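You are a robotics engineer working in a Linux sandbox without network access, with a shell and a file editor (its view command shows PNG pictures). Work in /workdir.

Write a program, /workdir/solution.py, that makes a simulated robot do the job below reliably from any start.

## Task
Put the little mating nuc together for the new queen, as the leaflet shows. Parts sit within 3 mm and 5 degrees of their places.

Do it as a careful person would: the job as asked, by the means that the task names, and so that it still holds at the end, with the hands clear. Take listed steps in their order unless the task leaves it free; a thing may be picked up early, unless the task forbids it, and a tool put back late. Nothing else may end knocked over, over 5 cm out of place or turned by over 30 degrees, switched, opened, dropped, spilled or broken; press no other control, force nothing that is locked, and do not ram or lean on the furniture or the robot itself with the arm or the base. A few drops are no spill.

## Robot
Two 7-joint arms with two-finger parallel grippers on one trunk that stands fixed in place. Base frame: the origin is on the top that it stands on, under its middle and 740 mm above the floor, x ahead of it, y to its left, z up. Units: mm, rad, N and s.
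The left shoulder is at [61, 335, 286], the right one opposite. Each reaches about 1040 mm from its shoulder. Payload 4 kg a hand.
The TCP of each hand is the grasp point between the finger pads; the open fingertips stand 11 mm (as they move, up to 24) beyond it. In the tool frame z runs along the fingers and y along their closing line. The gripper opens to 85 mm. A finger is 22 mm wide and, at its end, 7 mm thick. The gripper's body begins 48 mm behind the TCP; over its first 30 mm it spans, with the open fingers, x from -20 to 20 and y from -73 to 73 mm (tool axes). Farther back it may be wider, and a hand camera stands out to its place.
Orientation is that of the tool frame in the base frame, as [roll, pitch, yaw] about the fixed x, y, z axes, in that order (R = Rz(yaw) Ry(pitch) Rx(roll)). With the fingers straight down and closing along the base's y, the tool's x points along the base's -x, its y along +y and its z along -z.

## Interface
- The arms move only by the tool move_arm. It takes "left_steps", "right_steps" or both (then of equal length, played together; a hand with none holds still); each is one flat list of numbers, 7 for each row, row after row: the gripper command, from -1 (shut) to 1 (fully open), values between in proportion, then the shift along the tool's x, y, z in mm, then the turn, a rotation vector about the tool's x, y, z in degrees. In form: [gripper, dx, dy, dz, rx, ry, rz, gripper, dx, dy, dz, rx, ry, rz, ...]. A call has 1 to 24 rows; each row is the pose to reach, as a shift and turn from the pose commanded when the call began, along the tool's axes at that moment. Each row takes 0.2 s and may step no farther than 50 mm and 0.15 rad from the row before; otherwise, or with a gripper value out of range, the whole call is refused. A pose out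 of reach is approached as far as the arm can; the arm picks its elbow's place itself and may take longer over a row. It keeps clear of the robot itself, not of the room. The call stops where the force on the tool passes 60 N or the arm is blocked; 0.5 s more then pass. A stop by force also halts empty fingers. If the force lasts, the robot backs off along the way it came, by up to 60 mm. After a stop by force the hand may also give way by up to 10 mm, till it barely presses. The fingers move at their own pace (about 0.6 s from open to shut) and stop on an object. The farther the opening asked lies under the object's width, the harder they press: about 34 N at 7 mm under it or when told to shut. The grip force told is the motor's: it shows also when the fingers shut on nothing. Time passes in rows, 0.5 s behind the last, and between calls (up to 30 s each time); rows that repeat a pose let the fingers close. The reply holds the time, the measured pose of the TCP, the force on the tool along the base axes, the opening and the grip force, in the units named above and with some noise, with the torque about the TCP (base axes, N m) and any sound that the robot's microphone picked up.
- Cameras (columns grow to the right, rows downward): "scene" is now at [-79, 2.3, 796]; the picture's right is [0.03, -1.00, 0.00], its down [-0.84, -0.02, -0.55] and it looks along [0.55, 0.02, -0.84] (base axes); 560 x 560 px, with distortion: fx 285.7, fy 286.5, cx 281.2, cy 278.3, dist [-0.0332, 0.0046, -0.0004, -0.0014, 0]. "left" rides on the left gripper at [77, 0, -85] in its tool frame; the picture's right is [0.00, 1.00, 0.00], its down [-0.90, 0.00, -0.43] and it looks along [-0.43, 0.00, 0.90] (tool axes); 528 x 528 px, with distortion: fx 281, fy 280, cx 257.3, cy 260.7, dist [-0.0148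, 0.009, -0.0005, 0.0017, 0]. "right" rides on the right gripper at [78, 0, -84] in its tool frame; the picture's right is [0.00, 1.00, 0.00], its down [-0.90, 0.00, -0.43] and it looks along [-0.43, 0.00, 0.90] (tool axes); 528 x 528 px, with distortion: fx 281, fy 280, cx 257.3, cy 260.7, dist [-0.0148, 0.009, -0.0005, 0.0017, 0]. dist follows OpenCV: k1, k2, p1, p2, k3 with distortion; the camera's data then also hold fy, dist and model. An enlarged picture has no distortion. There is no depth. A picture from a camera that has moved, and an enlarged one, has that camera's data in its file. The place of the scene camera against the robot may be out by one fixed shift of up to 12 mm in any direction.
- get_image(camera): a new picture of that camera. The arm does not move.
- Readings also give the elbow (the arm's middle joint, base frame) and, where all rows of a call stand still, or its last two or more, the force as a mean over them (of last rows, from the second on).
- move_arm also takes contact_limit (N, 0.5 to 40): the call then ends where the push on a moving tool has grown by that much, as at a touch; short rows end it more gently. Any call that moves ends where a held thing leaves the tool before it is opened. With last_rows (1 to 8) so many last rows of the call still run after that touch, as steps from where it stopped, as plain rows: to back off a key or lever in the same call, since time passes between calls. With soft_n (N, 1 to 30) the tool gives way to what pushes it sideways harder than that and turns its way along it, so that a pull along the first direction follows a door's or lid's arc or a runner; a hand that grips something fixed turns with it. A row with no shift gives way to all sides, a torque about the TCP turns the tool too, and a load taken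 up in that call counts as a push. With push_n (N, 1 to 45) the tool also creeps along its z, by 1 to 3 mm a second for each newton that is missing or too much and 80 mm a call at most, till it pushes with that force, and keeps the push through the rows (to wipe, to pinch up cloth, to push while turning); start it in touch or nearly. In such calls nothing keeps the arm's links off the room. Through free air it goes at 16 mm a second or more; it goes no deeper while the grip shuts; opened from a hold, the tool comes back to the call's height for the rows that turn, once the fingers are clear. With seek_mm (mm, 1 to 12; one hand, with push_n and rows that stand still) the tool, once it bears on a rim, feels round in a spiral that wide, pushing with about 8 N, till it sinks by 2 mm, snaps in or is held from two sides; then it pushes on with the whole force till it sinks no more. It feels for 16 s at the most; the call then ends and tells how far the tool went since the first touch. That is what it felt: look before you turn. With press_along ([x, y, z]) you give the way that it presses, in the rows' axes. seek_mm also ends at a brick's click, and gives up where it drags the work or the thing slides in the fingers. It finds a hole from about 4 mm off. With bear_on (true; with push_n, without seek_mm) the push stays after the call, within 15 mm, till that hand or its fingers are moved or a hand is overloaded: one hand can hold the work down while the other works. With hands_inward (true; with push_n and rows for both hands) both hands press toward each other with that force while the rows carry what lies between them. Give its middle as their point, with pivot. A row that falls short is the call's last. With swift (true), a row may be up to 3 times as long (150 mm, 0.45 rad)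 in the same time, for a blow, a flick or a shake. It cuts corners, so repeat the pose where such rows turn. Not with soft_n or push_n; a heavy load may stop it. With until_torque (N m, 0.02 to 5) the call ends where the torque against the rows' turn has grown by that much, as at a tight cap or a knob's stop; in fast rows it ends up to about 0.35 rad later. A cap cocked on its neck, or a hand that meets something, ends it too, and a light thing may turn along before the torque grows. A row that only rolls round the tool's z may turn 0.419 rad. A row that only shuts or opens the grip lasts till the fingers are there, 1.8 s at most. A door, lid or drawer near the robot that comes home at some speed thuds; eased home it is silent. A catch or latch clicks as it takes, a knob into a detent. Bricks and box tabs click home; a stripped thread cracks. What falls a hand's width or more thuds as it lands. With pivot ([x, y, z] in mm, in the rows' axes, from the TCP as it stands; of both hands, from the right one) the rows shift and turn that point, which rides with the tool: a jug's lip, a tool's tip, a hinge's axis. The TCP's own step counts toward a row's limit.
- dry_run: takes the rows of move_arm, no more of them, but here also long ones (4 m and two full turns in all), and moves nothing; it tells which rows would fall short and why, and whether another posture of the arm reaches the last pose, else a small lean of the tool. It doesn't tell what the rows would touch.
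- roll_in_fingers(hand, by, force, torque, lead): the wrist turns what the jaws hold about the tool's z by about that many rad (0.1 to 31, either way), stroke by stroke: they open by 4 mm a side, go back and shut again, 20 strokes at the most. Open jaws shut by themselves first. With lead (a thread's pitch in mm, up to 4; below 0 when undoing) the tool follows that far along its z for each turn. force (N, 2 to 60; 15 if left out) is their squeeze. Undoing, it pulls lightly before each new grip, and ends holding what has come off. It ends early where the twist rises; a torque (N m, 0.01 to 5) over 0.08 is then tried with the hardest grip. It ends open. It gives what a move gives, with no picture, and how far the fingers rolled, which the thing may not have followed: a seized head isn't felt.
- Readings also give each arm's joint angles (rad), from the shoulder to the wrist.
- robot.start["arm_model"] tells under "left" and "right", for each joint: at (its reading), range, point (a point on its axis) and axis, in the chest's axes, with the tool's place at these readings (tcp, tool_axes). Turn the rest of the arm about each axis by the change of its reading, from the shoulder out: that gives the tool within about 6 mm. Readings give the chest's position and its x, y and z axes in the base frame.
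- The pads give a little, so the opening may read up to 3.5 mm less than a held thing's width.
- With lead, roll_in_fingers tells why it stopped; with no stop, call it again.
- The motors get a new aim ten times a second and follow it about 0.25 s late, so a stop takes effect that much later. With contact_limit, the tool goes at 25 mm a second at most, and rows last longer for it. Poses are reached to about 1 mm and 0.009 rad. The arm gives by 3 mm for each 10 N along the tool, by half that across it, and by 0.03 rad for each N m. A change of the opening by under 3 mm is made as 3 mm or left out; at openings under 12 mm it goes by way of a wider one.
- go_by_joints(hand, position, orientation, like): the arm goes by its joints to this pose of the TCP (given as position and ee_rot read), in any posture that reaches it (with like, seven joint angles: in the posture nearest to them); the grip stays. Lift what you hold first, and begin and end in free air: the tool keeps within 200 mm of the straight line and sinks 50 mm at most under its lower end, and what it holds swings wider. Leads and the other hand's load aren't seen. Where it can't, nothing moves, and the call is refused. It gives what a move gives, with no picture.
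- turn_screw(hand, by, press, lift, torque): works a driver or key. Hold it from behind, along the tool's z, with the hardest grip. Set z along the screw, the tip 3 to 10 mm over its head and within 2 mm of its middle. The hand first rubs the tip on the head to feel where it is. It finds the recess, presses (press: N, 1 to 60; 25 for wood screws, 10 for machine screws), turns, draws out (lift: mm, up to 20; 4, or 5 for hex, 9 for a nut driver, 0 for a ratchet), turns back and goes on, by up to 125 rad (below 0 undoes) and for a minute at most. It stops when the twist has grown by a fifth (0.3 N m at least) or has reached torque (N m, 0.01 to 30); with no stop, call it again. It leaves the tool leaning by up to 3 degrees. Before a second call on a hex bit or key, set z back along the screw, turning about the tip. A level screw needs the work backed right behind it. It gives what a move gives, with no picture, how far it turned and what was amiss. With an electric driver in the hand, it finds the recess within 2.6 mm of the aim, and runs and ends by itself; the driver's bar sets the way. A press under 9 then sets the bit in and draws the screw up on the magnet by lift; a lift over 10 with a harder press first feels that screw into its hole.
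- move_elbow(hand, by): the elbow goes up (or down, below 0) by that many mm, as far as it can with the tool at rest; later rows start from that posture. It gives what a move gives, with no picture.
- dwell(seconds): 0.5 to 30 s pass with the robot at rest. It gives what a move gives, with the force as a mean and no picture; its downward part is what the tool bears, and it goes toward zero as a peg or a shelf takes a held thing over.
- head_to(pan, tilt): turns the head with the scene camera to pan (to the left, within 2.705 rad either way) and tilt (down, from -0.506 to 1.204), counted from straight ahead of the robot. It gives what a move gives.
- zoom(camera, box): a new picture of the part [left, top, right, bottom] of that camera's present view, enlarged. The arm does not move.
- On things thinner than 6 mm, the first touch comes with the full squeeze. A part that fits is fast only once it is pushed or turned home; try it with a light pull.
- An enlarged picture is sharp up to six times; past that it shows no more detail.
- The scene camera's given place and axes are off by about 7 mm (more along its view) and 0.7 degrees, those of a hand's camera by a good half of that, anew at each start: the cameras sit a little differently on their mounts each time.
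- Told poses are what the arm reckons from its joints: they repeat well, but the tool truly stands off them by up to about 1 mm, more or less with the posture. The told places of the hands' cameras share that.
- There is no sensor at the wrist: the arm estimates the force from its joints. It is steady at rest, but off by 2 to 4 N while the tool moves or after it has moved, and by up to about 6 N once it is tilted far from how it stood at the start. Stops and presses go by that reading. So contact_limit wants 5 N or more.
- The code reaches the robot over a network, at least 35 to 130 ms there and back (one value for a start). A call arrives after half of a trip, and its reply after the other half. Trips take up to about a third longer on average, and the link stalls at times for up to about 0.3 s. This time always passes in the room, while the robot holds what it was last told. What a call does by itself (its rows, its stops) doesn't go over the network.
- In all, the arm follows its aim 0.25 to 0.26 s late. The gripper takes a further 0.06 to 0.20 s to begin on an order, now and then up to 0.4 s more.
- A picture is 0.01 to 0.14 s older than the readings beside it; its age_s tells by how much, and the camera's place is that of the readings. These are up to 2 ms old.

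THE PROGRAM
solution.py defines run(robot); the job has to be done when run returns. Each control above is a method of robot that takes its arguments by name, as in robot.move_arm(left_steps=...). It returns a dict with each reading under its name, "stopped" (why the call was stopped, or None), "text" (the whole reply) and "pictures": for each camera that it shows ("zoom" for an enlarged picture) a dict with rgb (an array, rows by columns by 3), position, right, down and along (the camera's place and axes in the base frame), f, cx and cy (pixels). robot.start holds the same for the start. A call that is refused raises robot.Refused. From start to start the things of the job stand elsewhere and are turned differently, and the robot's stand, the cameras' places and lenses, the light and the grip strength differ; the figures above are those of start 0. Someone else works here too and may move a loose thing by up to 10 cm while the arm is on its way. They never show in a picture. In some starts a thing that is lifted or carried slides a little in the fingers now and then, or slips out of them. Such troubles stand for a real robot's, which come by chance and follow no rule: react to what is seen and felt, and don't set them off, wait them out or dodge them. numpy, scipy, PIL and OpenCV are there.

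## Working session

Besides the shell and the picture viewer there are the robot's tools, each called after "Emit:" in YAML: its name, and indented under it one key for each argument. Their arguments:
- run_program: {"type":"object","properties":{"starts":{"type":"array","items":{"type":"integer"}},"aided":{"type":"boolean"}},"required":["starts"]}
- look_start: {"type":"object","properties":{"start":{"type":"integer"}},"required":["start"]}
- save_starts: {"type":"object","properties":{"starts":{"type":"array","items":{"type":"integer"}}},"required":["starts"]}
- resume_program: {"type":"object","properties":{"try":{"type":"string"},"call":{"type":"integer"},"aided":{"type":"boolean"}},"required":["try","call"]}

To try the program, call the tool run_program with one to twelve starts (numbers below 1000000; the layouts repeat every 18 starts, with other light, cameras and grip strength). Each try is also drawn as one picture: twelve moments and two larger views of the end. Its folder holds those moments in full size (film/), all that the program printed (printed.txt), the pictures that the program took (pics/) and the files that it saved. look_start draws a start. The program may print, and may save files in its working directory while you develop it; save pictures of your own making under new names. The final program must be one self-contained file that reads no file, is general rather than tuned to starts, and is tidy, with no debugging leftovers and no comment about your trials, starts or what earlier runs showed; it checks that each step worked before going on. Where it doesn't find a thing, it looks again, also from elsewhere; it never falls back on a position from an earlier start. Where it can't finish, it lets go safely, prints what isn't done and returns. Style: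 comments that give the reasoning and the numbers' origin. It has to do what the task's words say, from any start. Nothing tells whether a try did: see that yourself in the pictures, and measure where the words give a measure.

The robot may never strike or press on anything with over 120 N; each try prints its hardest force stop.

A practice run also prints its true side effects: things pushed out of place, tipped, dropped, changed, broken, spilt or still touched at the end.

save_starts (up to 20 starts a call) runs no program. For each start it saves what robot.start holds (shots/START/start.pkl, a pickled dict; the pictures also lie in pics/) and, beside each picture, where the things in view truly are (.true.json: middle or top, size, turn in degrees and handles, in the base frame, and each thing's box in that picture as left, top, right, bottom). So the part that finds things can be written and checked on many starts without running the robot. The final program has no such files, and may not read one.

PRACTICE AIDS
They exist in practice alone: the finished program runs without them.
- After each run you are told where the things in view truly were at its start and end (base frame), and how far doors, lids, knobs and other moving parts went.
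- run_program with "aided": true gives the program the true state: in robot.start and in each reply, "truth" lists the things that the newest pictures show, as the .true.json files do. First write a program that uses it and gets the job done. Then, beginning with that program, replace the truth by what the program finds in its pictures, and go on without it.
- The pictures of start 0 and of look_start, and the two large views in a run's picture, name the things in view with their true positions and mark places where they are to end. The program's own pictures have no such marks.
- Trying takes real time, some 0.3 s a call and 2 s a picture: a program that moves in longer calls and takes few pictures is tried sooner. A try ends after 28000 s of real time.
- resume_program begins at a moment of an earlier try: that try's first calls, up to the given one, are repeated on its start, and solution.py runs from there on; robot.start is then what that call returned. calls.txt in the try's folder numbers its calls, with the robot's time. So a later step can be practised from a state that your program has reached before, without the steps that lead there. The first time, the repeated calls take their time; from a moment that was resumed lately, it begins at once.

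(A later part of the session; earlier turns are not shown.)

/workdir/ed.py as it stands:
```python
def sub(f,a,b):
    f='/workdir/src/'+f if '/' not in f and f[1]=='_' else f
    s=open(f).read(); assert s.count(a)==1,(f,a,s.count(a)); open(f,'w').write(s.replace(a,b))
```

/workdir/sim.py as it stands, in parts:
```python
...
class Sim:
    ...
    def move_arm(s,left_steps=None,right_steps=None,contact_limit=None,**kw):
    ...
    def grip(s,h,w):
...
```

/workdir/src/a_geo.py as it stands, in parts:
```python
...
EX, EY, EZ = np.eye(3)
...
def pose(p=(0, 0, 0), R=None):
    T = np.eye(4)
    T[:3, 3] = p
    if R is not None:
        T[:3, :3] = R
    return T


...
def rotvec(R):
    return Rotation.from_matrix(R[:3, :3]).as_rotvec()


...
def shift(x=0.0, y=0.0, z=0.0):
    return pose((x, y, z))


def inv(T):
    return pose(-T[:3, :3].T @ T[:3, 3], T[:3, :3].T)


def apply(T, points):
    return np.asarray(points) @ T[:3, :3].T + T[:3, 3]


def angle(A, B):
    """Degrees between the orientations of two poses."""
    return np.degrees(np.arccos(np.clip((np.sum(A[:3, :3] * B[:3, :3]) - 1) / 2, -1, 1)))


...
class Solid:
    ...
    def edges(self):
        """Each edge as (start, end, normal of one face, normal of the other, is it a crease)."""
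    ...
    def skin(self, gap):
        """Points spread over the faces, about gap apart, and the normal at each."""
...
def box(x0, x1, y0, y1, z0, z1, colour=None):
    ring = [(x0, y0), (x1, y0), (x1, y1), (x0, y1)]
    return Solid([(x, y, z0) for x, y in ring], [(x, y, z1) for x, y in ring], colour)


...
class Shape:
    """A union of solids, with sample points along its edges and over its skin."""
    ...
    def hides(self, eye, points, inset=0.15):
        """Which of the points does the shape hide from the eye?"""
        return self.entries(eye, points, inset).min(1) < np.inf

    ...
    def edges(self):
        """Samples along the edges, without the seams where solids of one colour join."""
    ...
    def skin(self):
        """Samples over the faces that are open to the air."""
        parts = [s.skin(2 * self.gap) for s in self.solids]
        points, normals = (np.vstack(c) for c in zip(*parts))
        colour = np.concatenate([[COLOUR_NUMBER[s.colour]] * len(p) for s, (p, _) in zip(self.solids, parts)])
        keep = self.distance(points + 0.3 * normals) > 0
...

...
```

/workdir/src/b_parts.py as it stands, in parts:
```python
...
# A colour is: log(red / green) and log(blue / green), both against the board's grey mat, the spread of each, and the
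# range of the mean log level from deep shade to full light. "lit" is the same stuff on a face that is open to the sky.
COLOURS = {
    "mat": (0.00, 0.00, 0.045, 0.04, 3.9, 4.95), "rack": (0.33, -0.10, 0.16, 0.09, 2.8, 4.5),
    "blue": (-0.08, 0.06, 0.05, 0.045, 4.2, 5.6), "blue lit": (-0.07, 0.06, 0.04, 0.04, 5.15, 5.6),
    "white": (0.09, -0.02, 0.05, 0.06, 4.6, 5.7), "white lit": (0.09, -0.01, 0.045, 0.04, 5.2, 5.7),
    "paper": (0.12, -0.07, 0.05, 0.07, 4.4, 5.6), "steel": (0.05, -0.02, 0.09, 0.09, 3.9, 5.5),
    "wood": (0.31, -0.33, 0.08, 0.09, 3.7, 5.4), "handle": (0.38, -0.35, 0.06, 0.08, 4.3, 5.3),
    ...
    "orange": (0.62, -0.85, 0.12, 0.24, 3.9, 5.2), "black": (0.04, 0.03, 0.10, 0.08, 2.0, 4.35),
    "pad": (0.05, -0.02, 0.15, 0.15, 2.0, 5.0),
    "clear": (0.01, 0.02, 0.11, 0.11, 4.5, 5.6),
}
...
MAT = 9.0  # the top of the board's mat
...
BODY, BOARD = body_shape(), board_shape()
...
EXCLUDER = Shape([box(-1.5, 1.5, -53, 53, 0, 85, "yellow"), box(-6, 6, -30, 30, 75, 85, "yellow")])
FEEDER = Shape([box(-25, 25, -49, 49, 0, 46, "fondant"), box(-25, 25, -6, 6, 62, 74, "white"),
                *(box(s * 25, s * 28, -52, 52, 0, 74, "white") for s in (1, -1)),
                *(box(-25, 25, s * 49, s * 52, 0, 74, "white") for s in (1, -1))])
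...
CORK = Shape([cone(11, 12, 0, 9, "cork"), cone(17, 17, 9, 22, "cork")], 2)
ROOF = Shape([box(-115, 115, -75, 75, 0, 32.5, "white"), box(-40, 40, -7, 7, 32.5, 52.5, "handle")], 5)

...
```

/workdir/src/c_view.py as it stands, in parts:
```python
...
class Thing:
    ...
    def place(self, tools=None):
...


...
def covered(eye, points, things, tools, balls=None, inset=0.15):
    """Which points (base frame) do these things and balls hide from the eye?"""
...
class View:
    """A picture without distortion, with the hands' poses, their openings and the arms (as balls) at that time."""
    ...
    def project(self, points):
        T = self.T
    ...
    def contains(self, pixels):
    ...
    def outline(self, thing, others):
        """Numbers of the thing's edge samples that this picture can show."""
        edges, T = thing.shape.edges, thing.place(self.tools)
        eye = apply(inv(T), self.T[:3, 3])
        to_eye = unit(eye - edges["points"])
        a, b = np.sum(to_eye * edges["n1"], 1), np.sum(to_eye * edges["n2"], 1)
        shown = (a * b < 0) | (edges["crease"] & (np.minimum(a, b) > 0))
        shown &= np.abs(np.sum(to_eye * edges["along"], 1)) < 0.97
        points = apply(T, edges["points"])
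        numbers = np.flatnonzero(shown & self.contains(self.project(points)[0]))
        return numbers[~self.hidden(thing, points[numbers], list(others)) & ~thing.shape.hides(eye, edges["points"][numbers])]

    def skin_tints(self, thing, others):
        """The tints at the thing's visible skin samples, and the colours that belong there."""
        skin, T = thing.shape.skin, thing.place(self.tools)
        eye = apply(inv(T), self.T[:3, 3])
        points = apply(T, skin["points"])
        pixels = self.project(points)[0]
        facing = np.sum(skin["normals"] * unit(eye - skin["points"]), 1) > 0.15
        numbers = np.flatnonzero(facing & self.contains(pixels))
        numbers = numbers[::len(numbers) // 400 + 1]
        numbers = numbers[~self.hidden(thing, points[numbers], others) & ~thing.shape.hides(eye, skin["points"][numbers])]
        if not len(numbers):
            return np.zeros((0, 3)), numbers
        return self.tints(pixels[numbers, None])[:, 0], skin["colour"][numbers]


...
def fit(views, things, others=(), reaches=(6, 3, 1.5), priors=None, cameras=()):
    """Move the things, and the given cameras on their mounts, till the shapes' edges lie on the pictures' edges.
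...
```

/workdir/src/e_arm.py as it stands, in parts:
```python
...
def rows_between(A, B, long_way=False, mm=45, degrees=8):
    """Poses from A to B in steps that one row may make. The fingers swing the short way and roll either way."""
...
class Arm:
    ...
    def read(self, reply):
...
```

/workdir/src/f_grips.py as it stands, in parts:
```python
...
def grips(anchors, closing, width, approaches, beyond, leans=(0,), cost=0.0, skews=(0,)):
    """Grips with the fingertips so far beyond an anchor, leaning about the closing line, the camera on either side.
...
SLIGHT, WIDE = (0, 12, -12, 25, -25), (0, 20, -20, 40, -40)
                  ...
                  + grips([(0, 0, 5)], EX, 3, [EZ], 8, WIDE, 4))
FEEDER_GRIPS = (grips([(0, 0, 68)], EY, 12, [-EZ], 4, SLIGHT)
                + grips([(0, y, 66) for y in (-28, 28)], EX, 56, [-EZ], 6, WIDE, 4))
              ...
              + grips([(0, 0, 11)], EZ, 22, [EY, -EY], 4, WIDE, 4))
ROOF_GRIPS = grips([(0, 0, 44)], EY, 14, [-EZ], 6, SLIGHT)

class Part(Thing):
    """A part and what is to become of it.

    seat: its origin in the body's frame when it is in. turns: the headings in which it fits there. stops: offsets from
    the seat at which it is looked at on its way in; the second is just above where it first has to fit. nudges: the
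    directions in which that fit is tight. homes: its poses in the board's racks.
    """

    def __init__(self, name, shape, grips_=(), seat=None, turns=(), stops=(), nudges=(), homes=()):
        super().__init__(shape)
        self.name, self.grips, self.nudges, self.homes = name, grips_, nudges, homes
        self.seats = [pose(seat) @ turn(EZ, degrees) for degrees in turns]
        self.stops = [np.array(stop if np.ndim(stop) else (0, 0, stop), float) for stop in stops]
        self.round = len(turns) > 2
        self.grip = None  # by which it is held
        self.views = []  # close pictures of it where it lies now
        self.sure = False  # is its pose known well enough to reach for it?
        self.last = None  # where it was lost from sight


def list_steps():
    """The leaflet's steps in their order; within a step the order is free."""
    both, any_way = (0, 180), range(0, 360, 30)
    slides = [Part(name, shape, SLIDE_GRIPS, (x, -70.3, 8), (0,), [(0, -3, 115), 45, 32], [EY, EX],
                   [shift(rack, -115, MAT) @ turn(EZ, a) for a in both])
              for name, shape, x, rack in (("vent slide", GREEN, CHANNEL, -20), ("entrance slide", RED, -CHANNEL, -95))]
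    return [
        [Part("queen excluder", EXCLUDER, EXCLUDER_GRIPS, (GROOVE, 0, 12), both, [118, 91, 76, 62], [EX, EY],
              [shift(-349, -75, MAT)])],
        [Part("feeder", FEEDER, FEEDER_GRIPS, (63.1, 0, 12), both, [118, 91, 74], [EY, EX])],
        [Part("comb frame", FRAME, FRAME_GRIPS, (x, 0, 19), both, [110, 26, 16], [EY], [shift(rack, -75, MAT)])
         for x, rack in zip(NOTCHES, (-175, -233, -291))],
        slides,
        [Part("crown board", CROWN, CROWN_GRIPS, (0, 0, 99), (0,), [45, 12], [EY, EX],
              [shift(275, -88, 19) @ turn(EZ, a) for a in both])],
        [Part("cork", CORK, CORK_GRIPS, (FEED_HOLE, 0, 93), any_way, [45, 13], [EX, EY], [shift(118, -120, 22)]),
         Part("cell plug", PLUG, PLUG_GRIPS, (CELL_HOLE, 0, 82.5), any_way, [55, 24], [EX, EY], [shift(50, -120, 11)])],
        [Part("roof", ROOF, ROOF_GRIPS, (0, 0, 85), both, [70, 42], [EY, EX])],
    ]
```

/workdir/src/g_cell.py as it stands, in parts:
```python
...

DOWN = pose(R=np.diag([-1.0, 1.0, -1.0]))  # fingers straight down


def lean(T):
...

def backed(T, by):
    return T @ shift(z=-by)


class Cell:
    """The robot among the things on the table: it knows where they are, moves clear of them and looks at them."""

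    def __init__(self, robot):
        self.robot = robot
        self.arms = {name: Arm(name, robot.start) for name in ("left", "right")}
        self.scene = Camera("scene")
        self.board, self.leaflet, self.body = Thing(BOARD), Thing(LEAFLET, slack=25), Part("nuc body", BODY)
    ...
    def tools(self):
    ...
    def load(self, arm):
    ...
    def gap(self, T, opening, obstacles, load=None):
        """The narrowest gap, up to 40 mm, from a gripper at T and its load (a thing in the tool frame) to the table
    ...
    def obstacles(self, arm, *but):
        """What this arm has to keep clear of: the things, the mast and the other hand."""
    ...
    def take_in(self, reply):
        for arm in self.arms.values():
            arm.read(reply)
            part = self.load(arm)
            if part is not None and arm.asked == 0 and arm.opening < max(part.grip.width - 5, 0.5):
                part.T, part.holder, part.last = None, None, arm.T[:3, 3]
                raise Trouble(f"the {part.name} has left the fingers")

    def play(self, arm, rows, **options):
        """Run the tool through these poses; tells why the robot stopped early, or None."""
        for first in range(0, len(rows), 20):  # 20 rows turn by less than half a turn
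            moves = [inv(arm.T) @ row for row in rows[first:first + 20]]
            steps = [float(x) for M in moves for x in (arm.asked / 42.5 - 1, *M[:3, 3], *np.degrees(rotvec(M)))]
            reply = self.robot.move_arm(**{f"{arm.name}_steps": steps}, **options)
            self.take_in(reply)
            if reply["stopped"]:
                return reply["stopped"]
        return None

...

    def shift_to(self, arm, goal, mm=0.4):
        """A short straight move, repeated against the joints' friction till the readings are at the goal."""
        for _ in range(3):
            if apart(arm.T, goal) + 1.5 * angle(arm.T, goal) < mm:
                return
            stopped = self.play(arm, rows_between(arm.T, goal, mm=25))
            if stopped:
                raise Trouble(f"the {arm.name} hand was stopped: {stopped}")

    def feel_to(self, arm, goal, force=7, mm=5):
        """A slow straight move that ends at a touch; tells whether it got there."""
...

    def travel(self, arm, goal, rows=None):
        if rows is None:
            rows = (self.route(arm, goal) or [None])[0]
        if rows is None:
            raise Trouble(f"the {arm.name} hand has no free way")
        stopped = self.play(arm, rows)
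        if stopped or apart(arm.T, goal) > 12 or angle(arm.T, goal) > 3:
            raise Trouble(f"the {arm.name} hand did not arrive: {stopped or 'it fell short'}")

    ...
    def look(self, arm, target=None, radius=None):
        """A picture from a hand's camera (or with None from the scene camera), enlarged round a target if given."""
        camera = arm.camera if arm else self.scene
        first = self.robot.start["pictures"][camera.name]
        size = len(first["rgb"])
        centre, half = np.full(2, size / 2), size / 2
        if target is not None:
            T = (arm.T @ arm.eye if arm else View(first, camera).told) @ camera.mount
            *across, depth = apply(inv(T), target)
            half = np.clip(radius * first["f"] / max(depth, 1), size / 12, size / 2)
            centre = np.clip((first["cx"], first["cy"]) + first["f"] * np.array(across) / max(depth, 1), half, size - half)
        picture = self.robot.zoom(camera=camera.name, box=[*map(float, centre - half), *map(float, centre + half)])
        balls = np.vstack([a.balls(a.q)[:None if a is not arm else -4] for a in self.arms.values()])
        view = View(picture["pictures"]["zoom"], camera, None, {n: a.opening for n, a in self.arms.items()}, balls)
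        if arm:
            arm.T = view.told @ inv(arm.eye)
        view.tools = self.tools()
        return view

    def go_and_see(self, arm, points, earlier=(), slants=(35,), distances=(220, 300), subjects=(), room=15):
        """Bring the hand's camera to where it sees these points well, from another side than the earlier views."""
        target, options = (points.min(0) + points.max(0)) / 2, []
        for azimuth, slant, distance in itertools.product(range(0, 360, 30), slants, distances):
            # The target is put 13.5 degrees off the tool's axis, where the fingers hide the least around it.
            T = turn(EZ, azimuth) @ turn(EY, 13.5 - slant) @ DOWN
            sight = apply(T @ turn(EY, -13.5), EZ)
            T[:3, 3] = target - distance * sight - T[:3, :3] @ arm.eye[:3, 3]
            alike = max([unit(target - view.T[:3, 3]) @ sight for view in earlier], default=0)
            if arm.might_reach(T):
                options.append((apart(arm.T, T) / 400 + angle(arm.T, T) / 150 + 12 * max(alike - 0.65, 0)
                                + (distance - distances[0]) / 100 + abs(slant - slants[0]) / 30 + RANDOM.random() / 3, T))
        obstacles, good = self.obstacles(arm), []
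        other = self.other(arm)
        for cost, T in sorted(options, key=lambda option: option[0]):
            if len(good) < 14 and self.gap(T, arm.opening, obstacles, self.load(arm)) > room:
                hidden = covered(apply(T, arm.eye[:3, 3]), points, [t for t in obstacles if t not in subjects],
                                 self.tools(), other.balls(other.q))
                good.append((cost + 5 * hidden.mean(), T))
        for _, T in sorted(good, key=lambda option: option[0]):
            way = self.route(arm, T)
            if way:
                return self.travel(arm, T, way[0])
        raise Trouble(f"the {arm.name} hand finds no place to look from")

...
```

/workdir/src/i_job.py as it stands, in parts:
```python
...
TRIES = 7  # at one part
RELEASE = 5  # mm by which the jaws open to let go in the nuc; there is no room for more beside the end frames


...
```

```bash
cd /workdir && cp -r src /tmp/src_008 && export OMP_NUM_THREADS=1 OPENBLAS_NUM_THREADS=1; python - <<'E'
from ed import sub
# ---- parts
sub('b_parts.py','''# range of the mean log level from deep shade to full light. "lit" is the same stuff on a face that is open to the sky.''','''# range of the mean log level from deep shade to full light.''')
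sub('b_parts.py','''    "blue": (-0.08, 0.06, 0.05, 0.045, 4.2, 5.6), "blue lit": (-0.07, 0.06, 0.04, 0.04, 5.15, 5.6),
    "white": (0.09, -0.02, 0.05, 0.06, 4.6, 5.7), "white lit": (0.09, -0.01, 0.045, 0.04, 5.2, 5.7),
''','''    "blue": (-0.08, 0.06, 0.05, 0.045, 4.2, 5.6), "white": (0.09, -0.02, 0.05, 0.06, 4.6, 5.7),
''')
sub('b_parts.py','''    "pad": (0.05, -0.02, 0.15, 0.15, 2.0, 5.0),
    "clear": (0.01, 0.02, 0.11, 0.11, 4.5, 5.6),''','''    "pad": (0.05, -0.02, 0.15, 0.15, 2.0, 5.0), "clear": (0.01, 0.02, 0.11, 0.11, 4.5, 5.6),''')
sub('b_parts.py','''FEEDER = Shape([box(-25, 25, -49, 49, 0, 46, "fondant"), box(-25, 25, -6, 6, 62, 74, "white"),
''','''FEEDER = Shape([box(-25, 25, -49, 49, 3, 46, "fondant"), box(-25, 25, -6, 6, 62, 74, "white"),
                box(-25, 25, -49, 49, 0, 3, "white"),
''')
sub('b_parts.py','box(-40, 40, -7, 7, 32.5, 52.5, "handle")','box(-40, 40, -8, 8, 32.5, 52.5, "handle")')
# ---- view
sub('c_view.py','''        numbers = np.flatnonzero(shown & self.contains(self.project(points)[0]))
        return numbers[~self.hidden(thing, points[numbers], list(others)) & ~thing.shape.hides(eye, edges["points"][numbers])]
''','''        if thing.shape.clear:  # against the pale nuc a clear sheet's border doesn't show; its holes and its knob do
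            border = np.abs(edges["points"][:, :2] / thing.shape.high[:2]).max(1) > 0.99
            bodies = [t for t in others if t.shape is BODY]
            shown &= ~(border & covered(self.T[:3, 3], 3 * points - 2 * self.T[:3, 3], bodies, self.tools, inset=-2))
        numbers = np.flatnonzero(shown & self.contains(self.project(points)[0]))
        hidden = self.hidden(thing, points[numbers], list(others)) | thing.shape.hides(eye, edges["points"][numbers])
        return numbers[~hidden]
''')
sub('c_view.py','''        numbers = numbers[~self.hidden(thing, points[numbers], others) & ~thing.shape.hides(eye, skin["points"][numbers])]
''','''        hidden = self.hidden(thing, points[numbers], others) | thing.shape.hides(eye, skin["points"][numbers])
        numbers = numbers[~hidden]
''')
# ---- grips and steps
sub('f_grips.py','ROOF_GRIPS = grips([(0, 0, 44)], EY, 14, [-EZ], 6, SLIGHT)','ROOF_GRIPS = grips([(0, 0, 44)], EY, 16, [-EZ], 7, SLIGHT)')
sub('f_grips.py','FEEDER_GRIPS = (grips([(0, 0, 68)], EY, 12, [-EZ], 4, SLIGHT)','FEEDER_GRIPS = (grips([(0, 0, 68)], EY, 12, [-EZ], 9, SLIGHT)')
sub('f_grips.py','''    the seat at which it is looked at on its way in; the second is just above where it first has to fit. nudges: the
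    directions in which that fit is tight. homes: its poses in the board's racks.
    """

    def __init__(self, name, shape, grips_=(), seat=None, turns=(), stops=(), nudges=(), homes=()):
        super().__init__(shape)
        self.name, self.grips, self.nudges, self.homes = name, grips_, nudges, homes
''','''    the seat at which it is looked at on its way in; the second is 7 mm above where it first has to fit. nudges: the
    directions in which that fit is tight. homes: its poses in the board's racks. key: the height in the part at which
    it has to fit. push: the force (N) with which it may be pushed home; tapered ends need more to centre themselves.
    """

    def __init__(self, name, shape, grips_=(), seat=None, turns=(), stops=(), nudges=(), homes=(), key=0, push=8):
        super().__init__(shape)
        self.name, self.grips, self.nudges, self.homes = name, grips_, nudges, homes
        self.key, self.push = key * EZ, push
''')
sub('f_grips.py','''        self.grip = None  # by which it is held
''','''        self.grip = None  # by which it is held
        self.anchor = None  # its pose in the fingers when it was last seen to have moved there
''')
sub('f_grips.py','[(0, -3, 115), 45, 32]','[(0, -3, 115), 48, 32]')
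sub('f_grips.py','[118, 91, 76, 62]','[118, 94, 79, 62]')
sub('f_grips.py','[118, 91, 74]','[118, 94, 74]')
sub('f_grips.py','''both, [110, 26, 16], [EY], [shift(rack, -75, MAT)])''','''both, [110, 29, 17], [EY], [shift(rack, -75, MAT)], key=66)''')
sub('f_grips.py','(0,), [45, 12], [EY, EX],','(0,), [55, 15], [EY, EX],')
sub('f_grips.py','''any_way, [45, 13], [EX, EY], [shift(118, -120, 22)]),''','''any_way, [45, 16], [EX, EY], [shift(118, -120, 22)],
              push=14),''')
sub('f_grips.py','''any_way, [55, 24], [EX, EY], [shift(50, -120, 11)])],''','''any_way, [55, 26], [EX, EY], [shift(50, -120, 11)],
              push=14)],''')
sub('f_grips.py','(0, 0, 85), both, [70, 42], [EY, EX])','(0, 0, 97), both, [55, 18], [EY, EX])')
# ---- cell
sub('g_cell.py','''                part.T, part.holder, part.last = None, None, arm.T[:3, 3]
''','''                part.last, arm.asked = apply(arm.T @ part.T, part.shape.middle), part.grip.width + RELEASE
                part.T, part.holder, part.sure = None, None, False
''')
sub('g_cell.py','''    def play(self, arm, rows, **options):
        """Run the tool through these poses; tells why the robot stopped early, or None."""
        for first in range(0, len(rows), 20):  # 20 rows turn by less than half a turn
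            moves = [inv(arm.T) @ row for row in rows[first:first + 20]]
            steps = [float(x) for M in moves for x in (arm.asked / 42.5 - 1, *M[:3, 3], *np.degrees(rotvec(M)))]
            reply = self.robot.move_arm(**{f"{arm.name}_steps": steps}, **options)
''','''    def play(self, arm, rows, then_open=None, **options):
        """Run the tool through these poses, and in the last set another opening if one is given.
        Tells why the robot stopped early, or None."""
        for first in range(0, len(rows), 20):  # 20 rows turn by less than half a turn
            moves = [inv(arm.T) @ row for row in rows[first:first + 20]]
            steps = [float(x) for M in moves for x in (arm.asked / 42.5 - 1, *M[:3, 3], *np.degrees(rotvec(M)))]
            if then_open and first + 20 >= len(rows):
                arm.asked, steps[-7] = then_open, then_open / 42.5 - 1
            reply = self.robot.move_arm(**{f"{arm.name}_steps": steps}, **options)
''')
a=open('src/g_cell.py').read()
i,j=a.index('    def shift_to('),a.index('    def travel(')
a=a[:i]+'''    def feel_to(self, arm, goal, force=7, mm=5, start=None):
        """A slow straight move that ends at a touch; tells whether it got there. If the tool is not quite at the
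        given start, the first row brings it onto the line."""
        return self.play(arm, rows_between(arm.T if start is None else start, goal, mm=mm), contact_limit=force) is None

'''+a[j:]
open('src/g_cell.py','w').write(a)
sub('g_cell.py','''def backed(T, by):
    return T @ shift(z=-by)
''','''def backed(T, by):
    return T @ shift(z=-by)


def unturned(goal, T, key):
    """The goal in the orientation of T if that is near enough, with the key point (tool frame) kept in its place.

    The wrist's joints stick within 0.009 rad, so asking for a smaller turn only shakes the tool about.
    """
    return goal if angle(T, goal) > 0.6 else pose(apply(goal, key) - T[:3, :3] @ key, T[:3, :3])
''')
sub('g_cell.py','''DOWN = pose(R=np.diag([-1.0, 1.0, -1.0]))  # fingers straight down
''','''DOWN = pose(R=np.diag([-1.0, 1.0, -1.0]))  # fingers straight down
RELEASE = 5  # mm by which the jaws open to let go in the nuc; there is no room for more beside the end frames
''')
sub('i_job.py','''RELEASE = 5  # mm by which the jaws open to let go in the nuc; there is no room for more beside the end frames
''','')
sub('g_cell.py','''        if arm:
            arm.T = view.told @ inv(arm.eye)
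        view.tools = self.tools()
        return view
''','''        if arm:  # the joints' readings place the camera more truly than the picture's data do
            view.told = arm.T @ arm.eye
        return view
''')
sub('g_cell.py','''        view = View(picture["pictures"]["zoom"], camera, None, {n: a.opening for n, a in self.arms.items()}, balls)
''','''        openings = {name: a.opening for name, a in self.arms.items()}
        view = View(picture["pictures"]["zoom"], camera, self.tools(), openings, balls)
''')
sub('g_cell.py','''        obstacles, good = self.obstacles(arm), []
        other = self.other(arm)
        for cost, T in sorted(options, key=lambda option: option[0]):
            if len(good) < 14 and self.gap(T, arm.opening, obstacles, self.load(arm)) > room:
''','''        obstacles, other, good = self.obstacles(arm), self.other(arm), []
        if self.gap(arm.T, 85, obstacles) > 15:  # open fingers hide less
            arm.asked = 85
        for cost, T in sorted(options, key=lambda option: option[0]):
            if len(good) < 14 and self.gap(T, arm.asked, obstacles) > room:
''')
E
grep -n "shift_to" src/*.py
```

```text
src/i_job.py:164:        self.shift_to(arm, hover, 1.5)
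src/i_job.py:165:        self.shift_to(arm, backed(tool, 22), 0.6)
src/i_job.py:167:            self.shift_to(arm, tool, 0.8)
src/i_job.py:284:            self.shift_to(arm, tool(stop))
src/i_job.py:305:                self.shift_to(arm, goal, 1)
```

```bash
cd /workdir; ls; wc -l src/*.py; cat build.py; cat ed.py
```

```text
body.pkl
build.py
c1.py
c2.py
c3.py
c4.py
c5.py
cal1.pkl
cal13.pkl
cal2.pkl
cal4.pkl
cal7.pkl
col.pkl
data.py
dbg.py
dev.py
dimfit.py
ed.py
lg.py
lib0.py
lib1.py
m.png
mont.py
mos.py
ov.py
p1.py
p2.py
p3.py
pics
rect.py
rp.py
runs
shots
sim.py
solution.py
src
start0
t1.py
t10.py
t11.py
t12.py
t2.py
t20.py
t21.py
t22.py
t3.py
t4.py
t5.py
t6.py
t7.py
t8.py
t9.py
tab.py
x1.py
   11 src/00_head.py
  247 src/a_geo.py
  127 src/b_parts.py
  274 src/c_view.py
  189 src/d_find.py
   88 src/e_arm.py
  110 src/f_grips.py
  242 src/g_cell.py
  168 src/h_watch.py
  388 src/i_job.py
 1844 total
import glob,sys
s=''.join(open(f).read() for f in sorted(glob.glob('/workdir/src/*.py')))
if 'final' not in sys.argv: s+='\n\n'+open('/workdir/dbg.py').read()+''.join(open(f).read() for f in sys.argv[1:])
open('/workdir/solution.py','w').write(s); print(len(s.splitlines()),'lines')
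def sub(f,a,b):
    f='/workdir/src/'+f if '/' not in f and f[1]=='_' else f
    s=open(f).read(); assert s.count(a)==1,(f,a,s.count(a)); open(f,'w').write(s.replace(a,b))
```

```bash
cd /workdir; cat src/00_head.py src/a_geo.py src/b_parts.py
```

```text
import heapq
import itertools
from contextlib import contextmanager
from functools import cached_property, lru_cache

import cv2
import numpy as np
from scipy.spatial import ConvexHull
from scipy.spatial.transform import Rotation


# ---------------------------------------------------------------- poses (4 x 4 matrices, mm)

EX, EY, EZ = np.eye(3)
RANDOM = np.random.default_rng(1)


def unit(v):
    v = np.asarray(v, float)
    return v / (np.linalg.norm(v, axis=-1, keepdims=True) + 1e-12)


def pose(p=(0, 0, 0), R=None):
    T = np.eye(4)
    T[:3, 3] = p
    if R is not None:
        T[:3, :3] = R
    return T


def rot(vector):
    return cv2.Rodrigues(np.asarray(vector, float))[0]


def rotvec(R):
    return Rotation.from_matrix(R[:3, :3]).as_rotvec()


def turn(axis, degrees):
    return pose(R=rot(unit(axis) * np.radians(degrees)))


def shift(x=0.0, y=0.0, z=0.0):
    return pose((x, y, z))


def inv(T):
    return pose(-T[:3, :3].T @ T[:3, 3], T[:3, :3].T)


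def apply(T, points):
    return np.asarray(points) @ T[:3, :3].T + T[:3, 3]


def angle(A, B):
    """Degrees between the orientations of two poses."""
    return np.degrees(np.arccos(np.clip((np.sum(A[:3, :3] * B[:3, :3]) - 1) / 2, -1, 1)))


def apart(A, B):
    return np.linalg.norm(A[:3, 3] - B[:3, 3])


def heading(T):
    return np.degrees(np.arctan2(T[1, 0], T[0, 0]))


def tilt(T):
    return np.degrees(np.arccos(np.clip(T[2, 2], -1, 1)))


def nudged(T, step):
    """T shifted by step[:3] and turned about its own origin by step[3:], both in the parent's axes."""
    return pose(T[:3, 3] + step[:3], rot(step[3:]) @ T[:3, :3])


def step_between(A, B):
    return np.concatenate([B[:3, 3] - A[:3, 3], rotvec(B[:3, :3] @ A[:3, :3].T)])


def even_directions(count):
    z, a = 1 - (2 * np.arange(count) + 1) / count, np.arange(count) * np.pi * (3 - np.sqrt(5))
    return np.c_[np.sqrt(1 - z * z) * np.cos(a), np.sqrt(1 - z * z) * np.sin(a), z]


DIRECTIONS = even_directions(150)


# ---------------------------------------------------------------- shapes made of convex solids

class Solid:
    """A convex solid between two matching polygons; round ones show no creases along their side."""

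    def __init__(self, low, high, colour, round_=False):
        self.low, self.high = np.array(low, float), np.array(high, float)
        self.colour, self.round = colour, round_
        self.corners = np.vstack([self.low, self.high])
        middle = self.corners.mean(0)
        anchors = np.vstack([self.low, self.low[:1], self.high[:1]])
        cap = np.cross(self.low[1] - self.low[0], self.low[2] - self.low[1])
        normals = unit(np.vstack([np.cross(np.roll(self.low, -1, 0) - self.low, self.high - self.low), cap, cap]))
        self.normals = normals * np.sign(np.sum(normals * (anchors - middle), 1))[:, None]
        self.offsets = np.sum(self.normals * anchors, 1)

    def edges(self):
        """Each edge as (start, end, normal of one face, normal of the other, is it a crease)."""
        n, N = len(self.low), self.normals
        for i in range(n):
            j = (i + 1) % n
            yield self.low[i], self.low[j], N[i], N[n], True
            yield self.high[i], self.high[j], N[i], N[n + 1], True
            yield self.low[i], self.high[i], N[i], N[i - 1], not self.round

    def skin(self, gap):
        """Points spread over the faces, about gap apart, and the normal at each."""
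        def spread(length):
            count = max(1, int(round(length / gap)))
            return (np.arange(count) + 0.5) / count

        n, points, normals = len(self.low), [], []
        for i in range(n):
            a, b, c, d = self.low[i], self.low[(i + 1) % n], self.high[i], self.high[(i + 1) % n]
            side = np.linalg.norm(b - a)
            if self.round and i % max(1, int(gap / side)):
                continue
            for u in spread(side):
                for v in spread(np.linalg.norm(c - a)):
                    points.append((a + u * (b - a)) * (1 - v) + (c + u * (d - c)) * v)
                    normals.append(self.normals[i])
        for ring, normal in ((self.low, self.normals[n]), (self.high, self.normals[n + 1])):
            e1 = unit(ring[1] - ring[0])
            e2 = np.cross(normal, e1)
            u, v = (ring - ring[0]) @ e1, (ring - ring[0]) @ e2
            for a in u.min() + spread(np.ptp(u)) * np.ptp(u):
                for b in v.min() + spread(np.ptp(v)) * np.ptp(v):
                    p = ring[0] + a * e1 + b * e2
                    if np.all(self.normals @ p - self.offsets < 1e-6):
                        points.append(p)
                        normals.append(normal)
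        return np.array(points), np.array(normals)


def box(x0, x1, y0, y1, z0, z1, colour=None):
    ring = [(x0, y0), (x1, y0), (x1, y1), (x0, y1)]
    return Solid([(x, y, z0) for x, y in ring], [(x, y, z1) for x, y in ring], colour)


def cone(r0, r1, z0, z1, colour=None, x=0.0, y=0.0, sides=24):
    a = np.arange(sides) * 2 * np.pi / sides
    low, high = ([(x + r * np.cos(t), y + r * np.sin(t), z) for t in a] for r, z in ((r0, z0), (r1, z1)))
    return Solid(low, high, colour, round_=True)


class Shape:
    """A union of solids, with sample points along its edges and over its skin."""

    def __init__(self, solids, gap=3.0, holes=(), clear=False):
        self.solids, self.gap, self.holes, self.clear = solids, gap, holes, clear
        self.normals = np.vstack([s.normals for s in solids]).astype(np.float32)
        self.offsets = np.concatenate([s.offsets for s in solids]).astype(np.float32)
        self.firsts = np.cumsum([0] + [len(s.offsets) for s in solids[:-1]])
        self.corners = np.vstack([s.corners for s in solids])
        self.low, self.high = self.corners.min(0), self.corners.max(0)
        self.middle = (self.low + self.high) / 2
        self.radius = np.linalg.norm(self.corners - self.middle, axis=1).max()

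    def distances(self, points):
        """For each point and solid: how far outside the point is (a lower bound; below 0 inside)."""
        return np.maximum.reduceat(points.astype(np.float32) @ self.normals.T - self.offsets, self.firsts, axis=1)

    def distance(self, points):
        return self.distances(points).min(1)

    def entries(self, starts, ends, inset=0.0):
        """For each line and solid: at which share of the line it enters the solid, or inf."""
        first = np.atleast_2d(starts).astype(np.float32) @ self.normals.T - self.offsets + np.float32(inset)
        rate = ends.astype(np.float32) @ self.normals.T - self.offsets + np.float32(inset) - first
        rate[np.abs(rate) < 1e-6] = 1e-6
        cross = -first / rate
        enter = np.maximum(np.maximum.reduceat(np.where(rate < 0, cross, 0), self.firsts, axis=1), 0)
        leave = np.minimum(np.minimum.reduceat(np.where(rate > 0, cross, 1), self.firsts, axis=1), 1)
        return np.where(enter < leave, enter, np.inf)

    def hides(self, eye, points, inset=0.15):
        """Which of the points does the shape hide from the eye?"""
        return self.entries(eye, points, inset).min(1) < np.inf

    def colour_on(self, starts, ends):
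        """The number of the first colour that each line meets, or -1."""
        entries = self.entries(starts, ends)
        numbers = np.array([COLOUR_NUMBER[s.colour] for s in self.solids])
        return np.where(entries.min(1) < np.inf, numbers[entries.argmin(1)], -1)

    @cached_property
    def edges(self):
        """Samples along the edges, without the seams where solids of one colour join."""
        rows = []
        for solid in self.solids:
            for a, b, n1, n2, crease in solid.edges():
                count = max(1, int(round(np.linalg.norm(b - a) / self.gap)))
                rows += [(a + (k + 0.5) / count * (b - a), unit(b - a), n1, n2, crease, solid.colour)
                         for k in range(count)]
        points, along, n1, n2, crease, colour = (np.array(c) for c in zip(*rows))
        alike = colour[:, None] == np.array([s.colour for s in self.solids])
        keep = self.distance(points) > -0.05
        for side in (n1 - 0.5 * n2, n2 - 0.5 * n1):
            keep &= ~np.any((self.distances(points + 0.3 * side) < 0) & alike, axis=1) | ~crease
        edges = dict(points=points[keep], along=along[keep], n1=n1[keep], n2=n2[keep], crease=crease[keep],
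                     colour=colour[keep])
        for x, y, z, r in self.holes:
            a = np.linspace(0, 2 * np.pi, int(4 * np.pi * r / self.gap), endpoint=False)
            out = np.c_[np.cos(a), np.sin(a), 0 * a]
            ring = dict(points=(x, y, z) + r * out, along=np.cross(EZ, out), n1=np.tile(EZ, (len(a), 1)), n2=-out,
                        crease=np.ones(len(a), bool), colour=np.full(len(a), self.solids[0].colour))
            edges = {key: np.concatenate([edges[key], ring[key]]) for key in edges}
        return edges

    @cached_property
    def skin(self):
        """Samples over the faces that are open to the air."""
        parts = [s.skin(2 * self.gap) for s in self.solids]
        points, normals = (np.vstack(c) for c in zip(*parts))
        colour = np.concatenate([[COLOUR_NUMBER[s.colour]] * len(p) for s, (p, _) in zip(self.solids, parts)])
        keep = self.distance(points + 0.3 * normals) > 0
        return dict(points=points[keep], normals=normals[keep], colour=colour[keep])

    @cached_property
    def spots(self):
        """A few skin samples, and how much of the shape's picture each stands for when seen from each direction."""
        pick = RANDOM.permutation(len(self.skin["points"]))[:int(100 + self.radius / 2)]
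        points, normals, colour = (self.skin[key][pick] for key in ("points", "normals", "colour"))
        shares = np.array([np.maximum(normals @ d, 0) * ~self.hides(points + 1000 * d, points) for d in DIRECTIONS])
        return points, colour, (shares / shares.sum(1).max()).astype(np.float32)

    @cached_property
    def hull(self):
        corners = self.corners[ConvexHull(self.corners).vertices]
        return corners[np.unique(np.argmax(DIRECTIONS[::4] @ (corners - self.middle).T, 1))]

    @cached_property
    def probes(self):
        """Points enough to tell whether the shape touches something."""
        edge = self.edges["points"]
        return np.vstack([self.corners, edge[::max(1, len(edge) // 200)]])

    @cached_property
    def rests(self):
        """The turns in which the shape can lie on a flat top."""
        weight = self.skin["points"].mean(0)
        turns = []
        for plane in np.unique(np.round(ConvexHull(self.corners).equations, 4), axis=0):
            R = Rotation.align_vectors([-EZ], [plane[:3]])[0].as_matrix()
            foot = self.corners[self.corners @ plane[:3] + plane[3] > -0.1] @ R.T
            if cv2.pointPolygonTest(cv2.convexHull(foot[:, :2].astype(np.float32)), tuple(R[:2] @ weight), True) > 1:
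                turns.append(R)
        return np.array(turns)


# ---------------------------------------------------------------- the parts
# Sizes in mm, measured in close pictures. Each part's origin is the middle of its underside as it stands in the nuc.

# A colour is: log(red / green) and log(blue / green), both against the board's grey mat, the spread of each, and the
# range of the mean log level from deep shade to full light.
COLOURS = {
    "mat": (0.00, 0.00, 0.045, 0.04, 3.9, 4.95), "rack": (0.33, -0.10, 0.16, 0.09, 2.8, 4.5),
    "blue": (-0.08, 0.06, 0.05, 0.045, 4.2, 5.6), "white": (0.09, -0.02, 0.05, 0.06, 4.6, 5.7),
    "paper": (0.12, -0.07, 0.05, 0.07, 4.4, 5.6), "steel": (0.05, -0.02, 0.09, 0.09, 3.9, 5.5),
    "wood": (0.31, -0.33, 0.08, 0.09, 3.7, 5.4), "handle": (0.38, -0.35, 0.06, 0.08, 4.3, 5.3),
    "cork": (0.32, -0.34, 0.06, 0.07, 4.1, 5.3), "fondant": (0.18, -0.23, 0.05, 0.07, 4.0, 5.2),
    "comb": (0.34, -0.88, 0.11, 0.22, 3.6, 5.1), "yellow": (0.25, -1.15, 0.09, 0.32, 3.8, 5.4),
    "red": (1.03, -0.06, 0.22, 0.11, 3.5, 5.2), "green": (-0.50, -0.35, 0.18, 0.10, 3.4, 5.1),
    "orange": (0.62, -0.85, 0.12, 0.24, 3.9, 5.2), "black": (0.04, 0.03, 0.10, 0.08, 2.0, 4.35),
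    "pad": (0.05, -0.02, 0.15, 0.15, 2.0, 5.0), "clear": (0.01, 0.02, 0.11, 0.11, 4.5, 5.6),
}
COLOUR_NUMBER = {name: i for i, name in enumerate(COLOURS)}
COLOUR_TABLE = np.array(list(COLOURS.values()), np.float32)

MAT = 9.0  # the top of the board's mat
NOTCHES = (-72, -36, 0)  # along the body, for the frames
GROOVE = 26.1  # for the excluder
CHANNEL = 48  # to either side, on the outer wall, for the slides
FEED_HOLE, CELL_HOLE = 63, -18  # along the crown board


def prism(ring, axis, a, b, colour=None):
    """A polygon, given in the two other axes, drawn out along an axis from a to b."""
    return Solid(np.insert(np.array(ring, float), axis, a, 1), np.insert(np.array(ring, float), axis, b, 1), colour)


def body_shape():
    solids = [box(-94, 94, -54, 54, 0, 12, "wood")]
    for s in (1, -1):
        solids += [box(-108, 108, s * 61, s * 68, 0, 107, "blue"), box(s * 101, s * 108, -61, 61, 0, 107, "blue"),
                   box(-101, 101, s * 54, s * 61, 0, 85, "blue"), box(s * 94, s * 101, -54, 54, 0, 85, "blue"),
                   box(s * 94, s * 101, -61, 61, 85, 99, "wood"),
                   box(s * CHANNEL - 25, s * CHANNEL + 25, -75.6, -68, 4, 8, "steel")]
        for a, b in zip([-94] + [x + 6.75 for x in NOTCHES], [x - 6.75 for x in NOTCHES] + [94]):
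            tooth = [(a, 85), (b, 85), (b, 96), (b - 2 * (b < 94), 99), (a + 2 * (a > -94), 99), (a, 96)]
            solids.append(prism(tooth, 1, s * 54, s * 61, "steel"))
        for k in (1, -1):
            solids += [box(GROOVE + k * 2.25, GROOVE + k * 6.1, s * 48, s * 54, 12, 84.5, "wood"),
                       box(s * CHANNEL + k * 25, s * CHANNEL + k * 29, -75.6, -68, 4, 49, "steel"),
                       box(s * CHANNEL + k * 19, s * CHANNEL + k * 25, -75.6, -72.6, 8, 49, "steel")]
    return Shape(solids, 4)


def board_shape():
    """The board that the parts are laid out on, with its racks."""
    solids = [box(-430, 430, -160, 160, 0, 8.5, "wood"), box(-423, 423, -153, 153, 8.5, MAT, "mat"),
              cone(16.2, 16.2, MAT, 31, "rack", 50, -120), cone(21.2, 21.2, MAT, 31, "rack", 118, -120)]
    for s in (1, -1):
        solids += [box(x + s * 5.2, x + s * 12.2, -122, -28, MAT, 25, "rack") for x in (-175, -233, -291)]
        solids += [box(x - 23, x + 23, -115 + s * 2.2, -115 + s * 10, MAT, 28, "rack") for x in (-95, -20)]
        solids += [box(-349 + s * 2, -349 + s * 9, -115, -35, MAT, 25, "rack"),
                   box(275 + s * 66.8, 275 + s * 73.2, -143, -33, MAT, 19, "rack")]
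    return Shape(solids, 8)


def slide_shape(colour):
    return Shape([box(-24, 24, -1.5, 1.5, 0, 74, colour), box(-7, 7, -22.3, -1.5, 60, 74, colour)], 2)


BODY, BOARD = body_shape(), board_shape()
LEAFLET = Shape([prism([(-96, 1), (-94, 0), (41, 264), (39, 265)], 0, -210, 210, "paper"),
                 box(-210, 210, -96, 96, 0, 2, "paper")], 10)
MAST = Shape([cone(55, 55, 0, 850, x=-15, sides=12)], 30)  # it carries the scene camera
FRAME = Shape([box(-6, 6, -60, 60, 66, 78, "wood"), box(-4, 4, -43, 43, 0, 7, "wood"),
               box(-2, 2, -43, 43, 7, 66, "comb"), *(box(-4, 4, s * 43, s * 48.5, 0, 66, "wood") for s in (1, -1))])
EXCLUDER = Shape([box(-1.5, 1.5, -53, 53, 0, 85, "yellow"), box(-6, 6, -30, 30, 75, 85, "yellow")])
FEEDER = Shape([box(-25, 25, -49, 49, 3, 46, "fondant"), box(-25, 25, -6, 6, 62, 74, "white"),
                box(-25, 25, -49, 49, 0, 3, "white"),
                *(box(s * 25, s * 28, -52, 52, 0, 74, "white") for s in (1, -1)),
                *(box(-25, 25, s * 49, s * 52, 0, 74, "white") for s in (1, -1))])
RED, GREEN = slide_shape("red"), slide_shape("green")
CROWN = Shape([box(-100, 100, -60, 60, 0, 3, "clear"), cone(7.5, 7.5, 3, 17, "black", 20)], 4,
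              holes=[(CELL_HOLE, 0, 3, 8), (FEED_HOLE, 0, 3, 13)], clear=True)
PLUG = Shape([cone(5, 7.5, 0, 6, "orange"), cone(7.5, 7.5, 6, 19.5, "orange"), cone(12, 12, 19.5, 33, "orange")], 2)
CORK = Shape([cone(11, 12, 0, 9, "cork"), cone(17, 17, 9, 22, "cork")], 2)
ROOF = Shape([box(-115, 115, -75, 75, 0, 32.5, "white"), box(-40, 40, -8, 8, 32.5, 52.5, "handle")], 5)


# ---------------------------------------------------------------- the gripper

def fingertip(opening):
    """How far the fingertips stand beyond the TCP: 11 mm when open, and they swing on links of 57.5 mm."""
    return 11 + np.sqrt(57.5 ** 2 - (37 - (85 - opening) / 2) ** 2) - 44


PADS = Shape([prism([(-11, -27), (11, -27), (11, 8.5), (9.5, 10), (-9.5, 10), (-11, 8.5)], 1, s * 42.5, s * 49, "pad")
              for s in (1, -1)], 1.5)  # of the open gripper, in its tool frame


@lru_cache(None)
def gripper_shape(opening, whole=True):
    """The gripper in its tool frame, as the other hand's camera shows it; not whole: what its own camera sees."""
    w, tip = opening / 2, fingertip(opening)
    solids = []
    for s in (1, -1):
        for half, ring in ((11, [(0, 0), (6.5, 0), (6.5, -39), (0, -39)]),
                           (8, [(6.5, -7), (12.5, -7), (27, -39), (6.5, -39)]),
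                           (14.5, [(0, -39), (27, -39), (33, -52), (33, -60), (0, -60)])):
            solids.append(prism([(s * (w + y), tip + z) for y, z in ring], 0, -half, half))
    swing = 0.68 - 0.8 * opening / 85  # of the 32 mm cranks that drive the fingers
    links = [(w + 33, tip - 60), (38 + 32 * np.cos(swing), -85 + 32 * np.sin(swing)), (45, -103)]
    solids.append(prism(links + [(-y, z) for y, z in links[::-1]], 0, -20, 20))
    if whole:
        solids += [cone(41, 41, -185, -90, sides=12), box(-54, -28, -17, 17, -122, -75),
                   box(38, 96, -21, 21, -122, -77), box(0, 74, -46, 46, -182, -143)]
    return Shape(solids)


@lru_cache(None)
def gripper_probes(opening):
    """Points over the gripper, and the room that each wants: none at the fingers, more where the model is coarse."""
    points, room = [], []
    for i, solid in enumerate(gripper_shape(opening).solids):
        gap, wanted = (4, 0) if i in (0, 3) else (7, 0) if i < 6 else (10, 1) if i == 6 else (22, 8)
        some = [a + (b - a) * np.linspace(0, 1, int(np.linalg.norm(b - a) / gap) + 2)[:-1, None]
                for a, b, *_ in solid.edges()]
        some = np.vstack(some + [solid.corners, solid.skin(1.5 * gap)[0]])
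        points.append(some)
        room.append(np.full(len(some), wanted))
    return np.vstack(points), np.concatenate(room)
```

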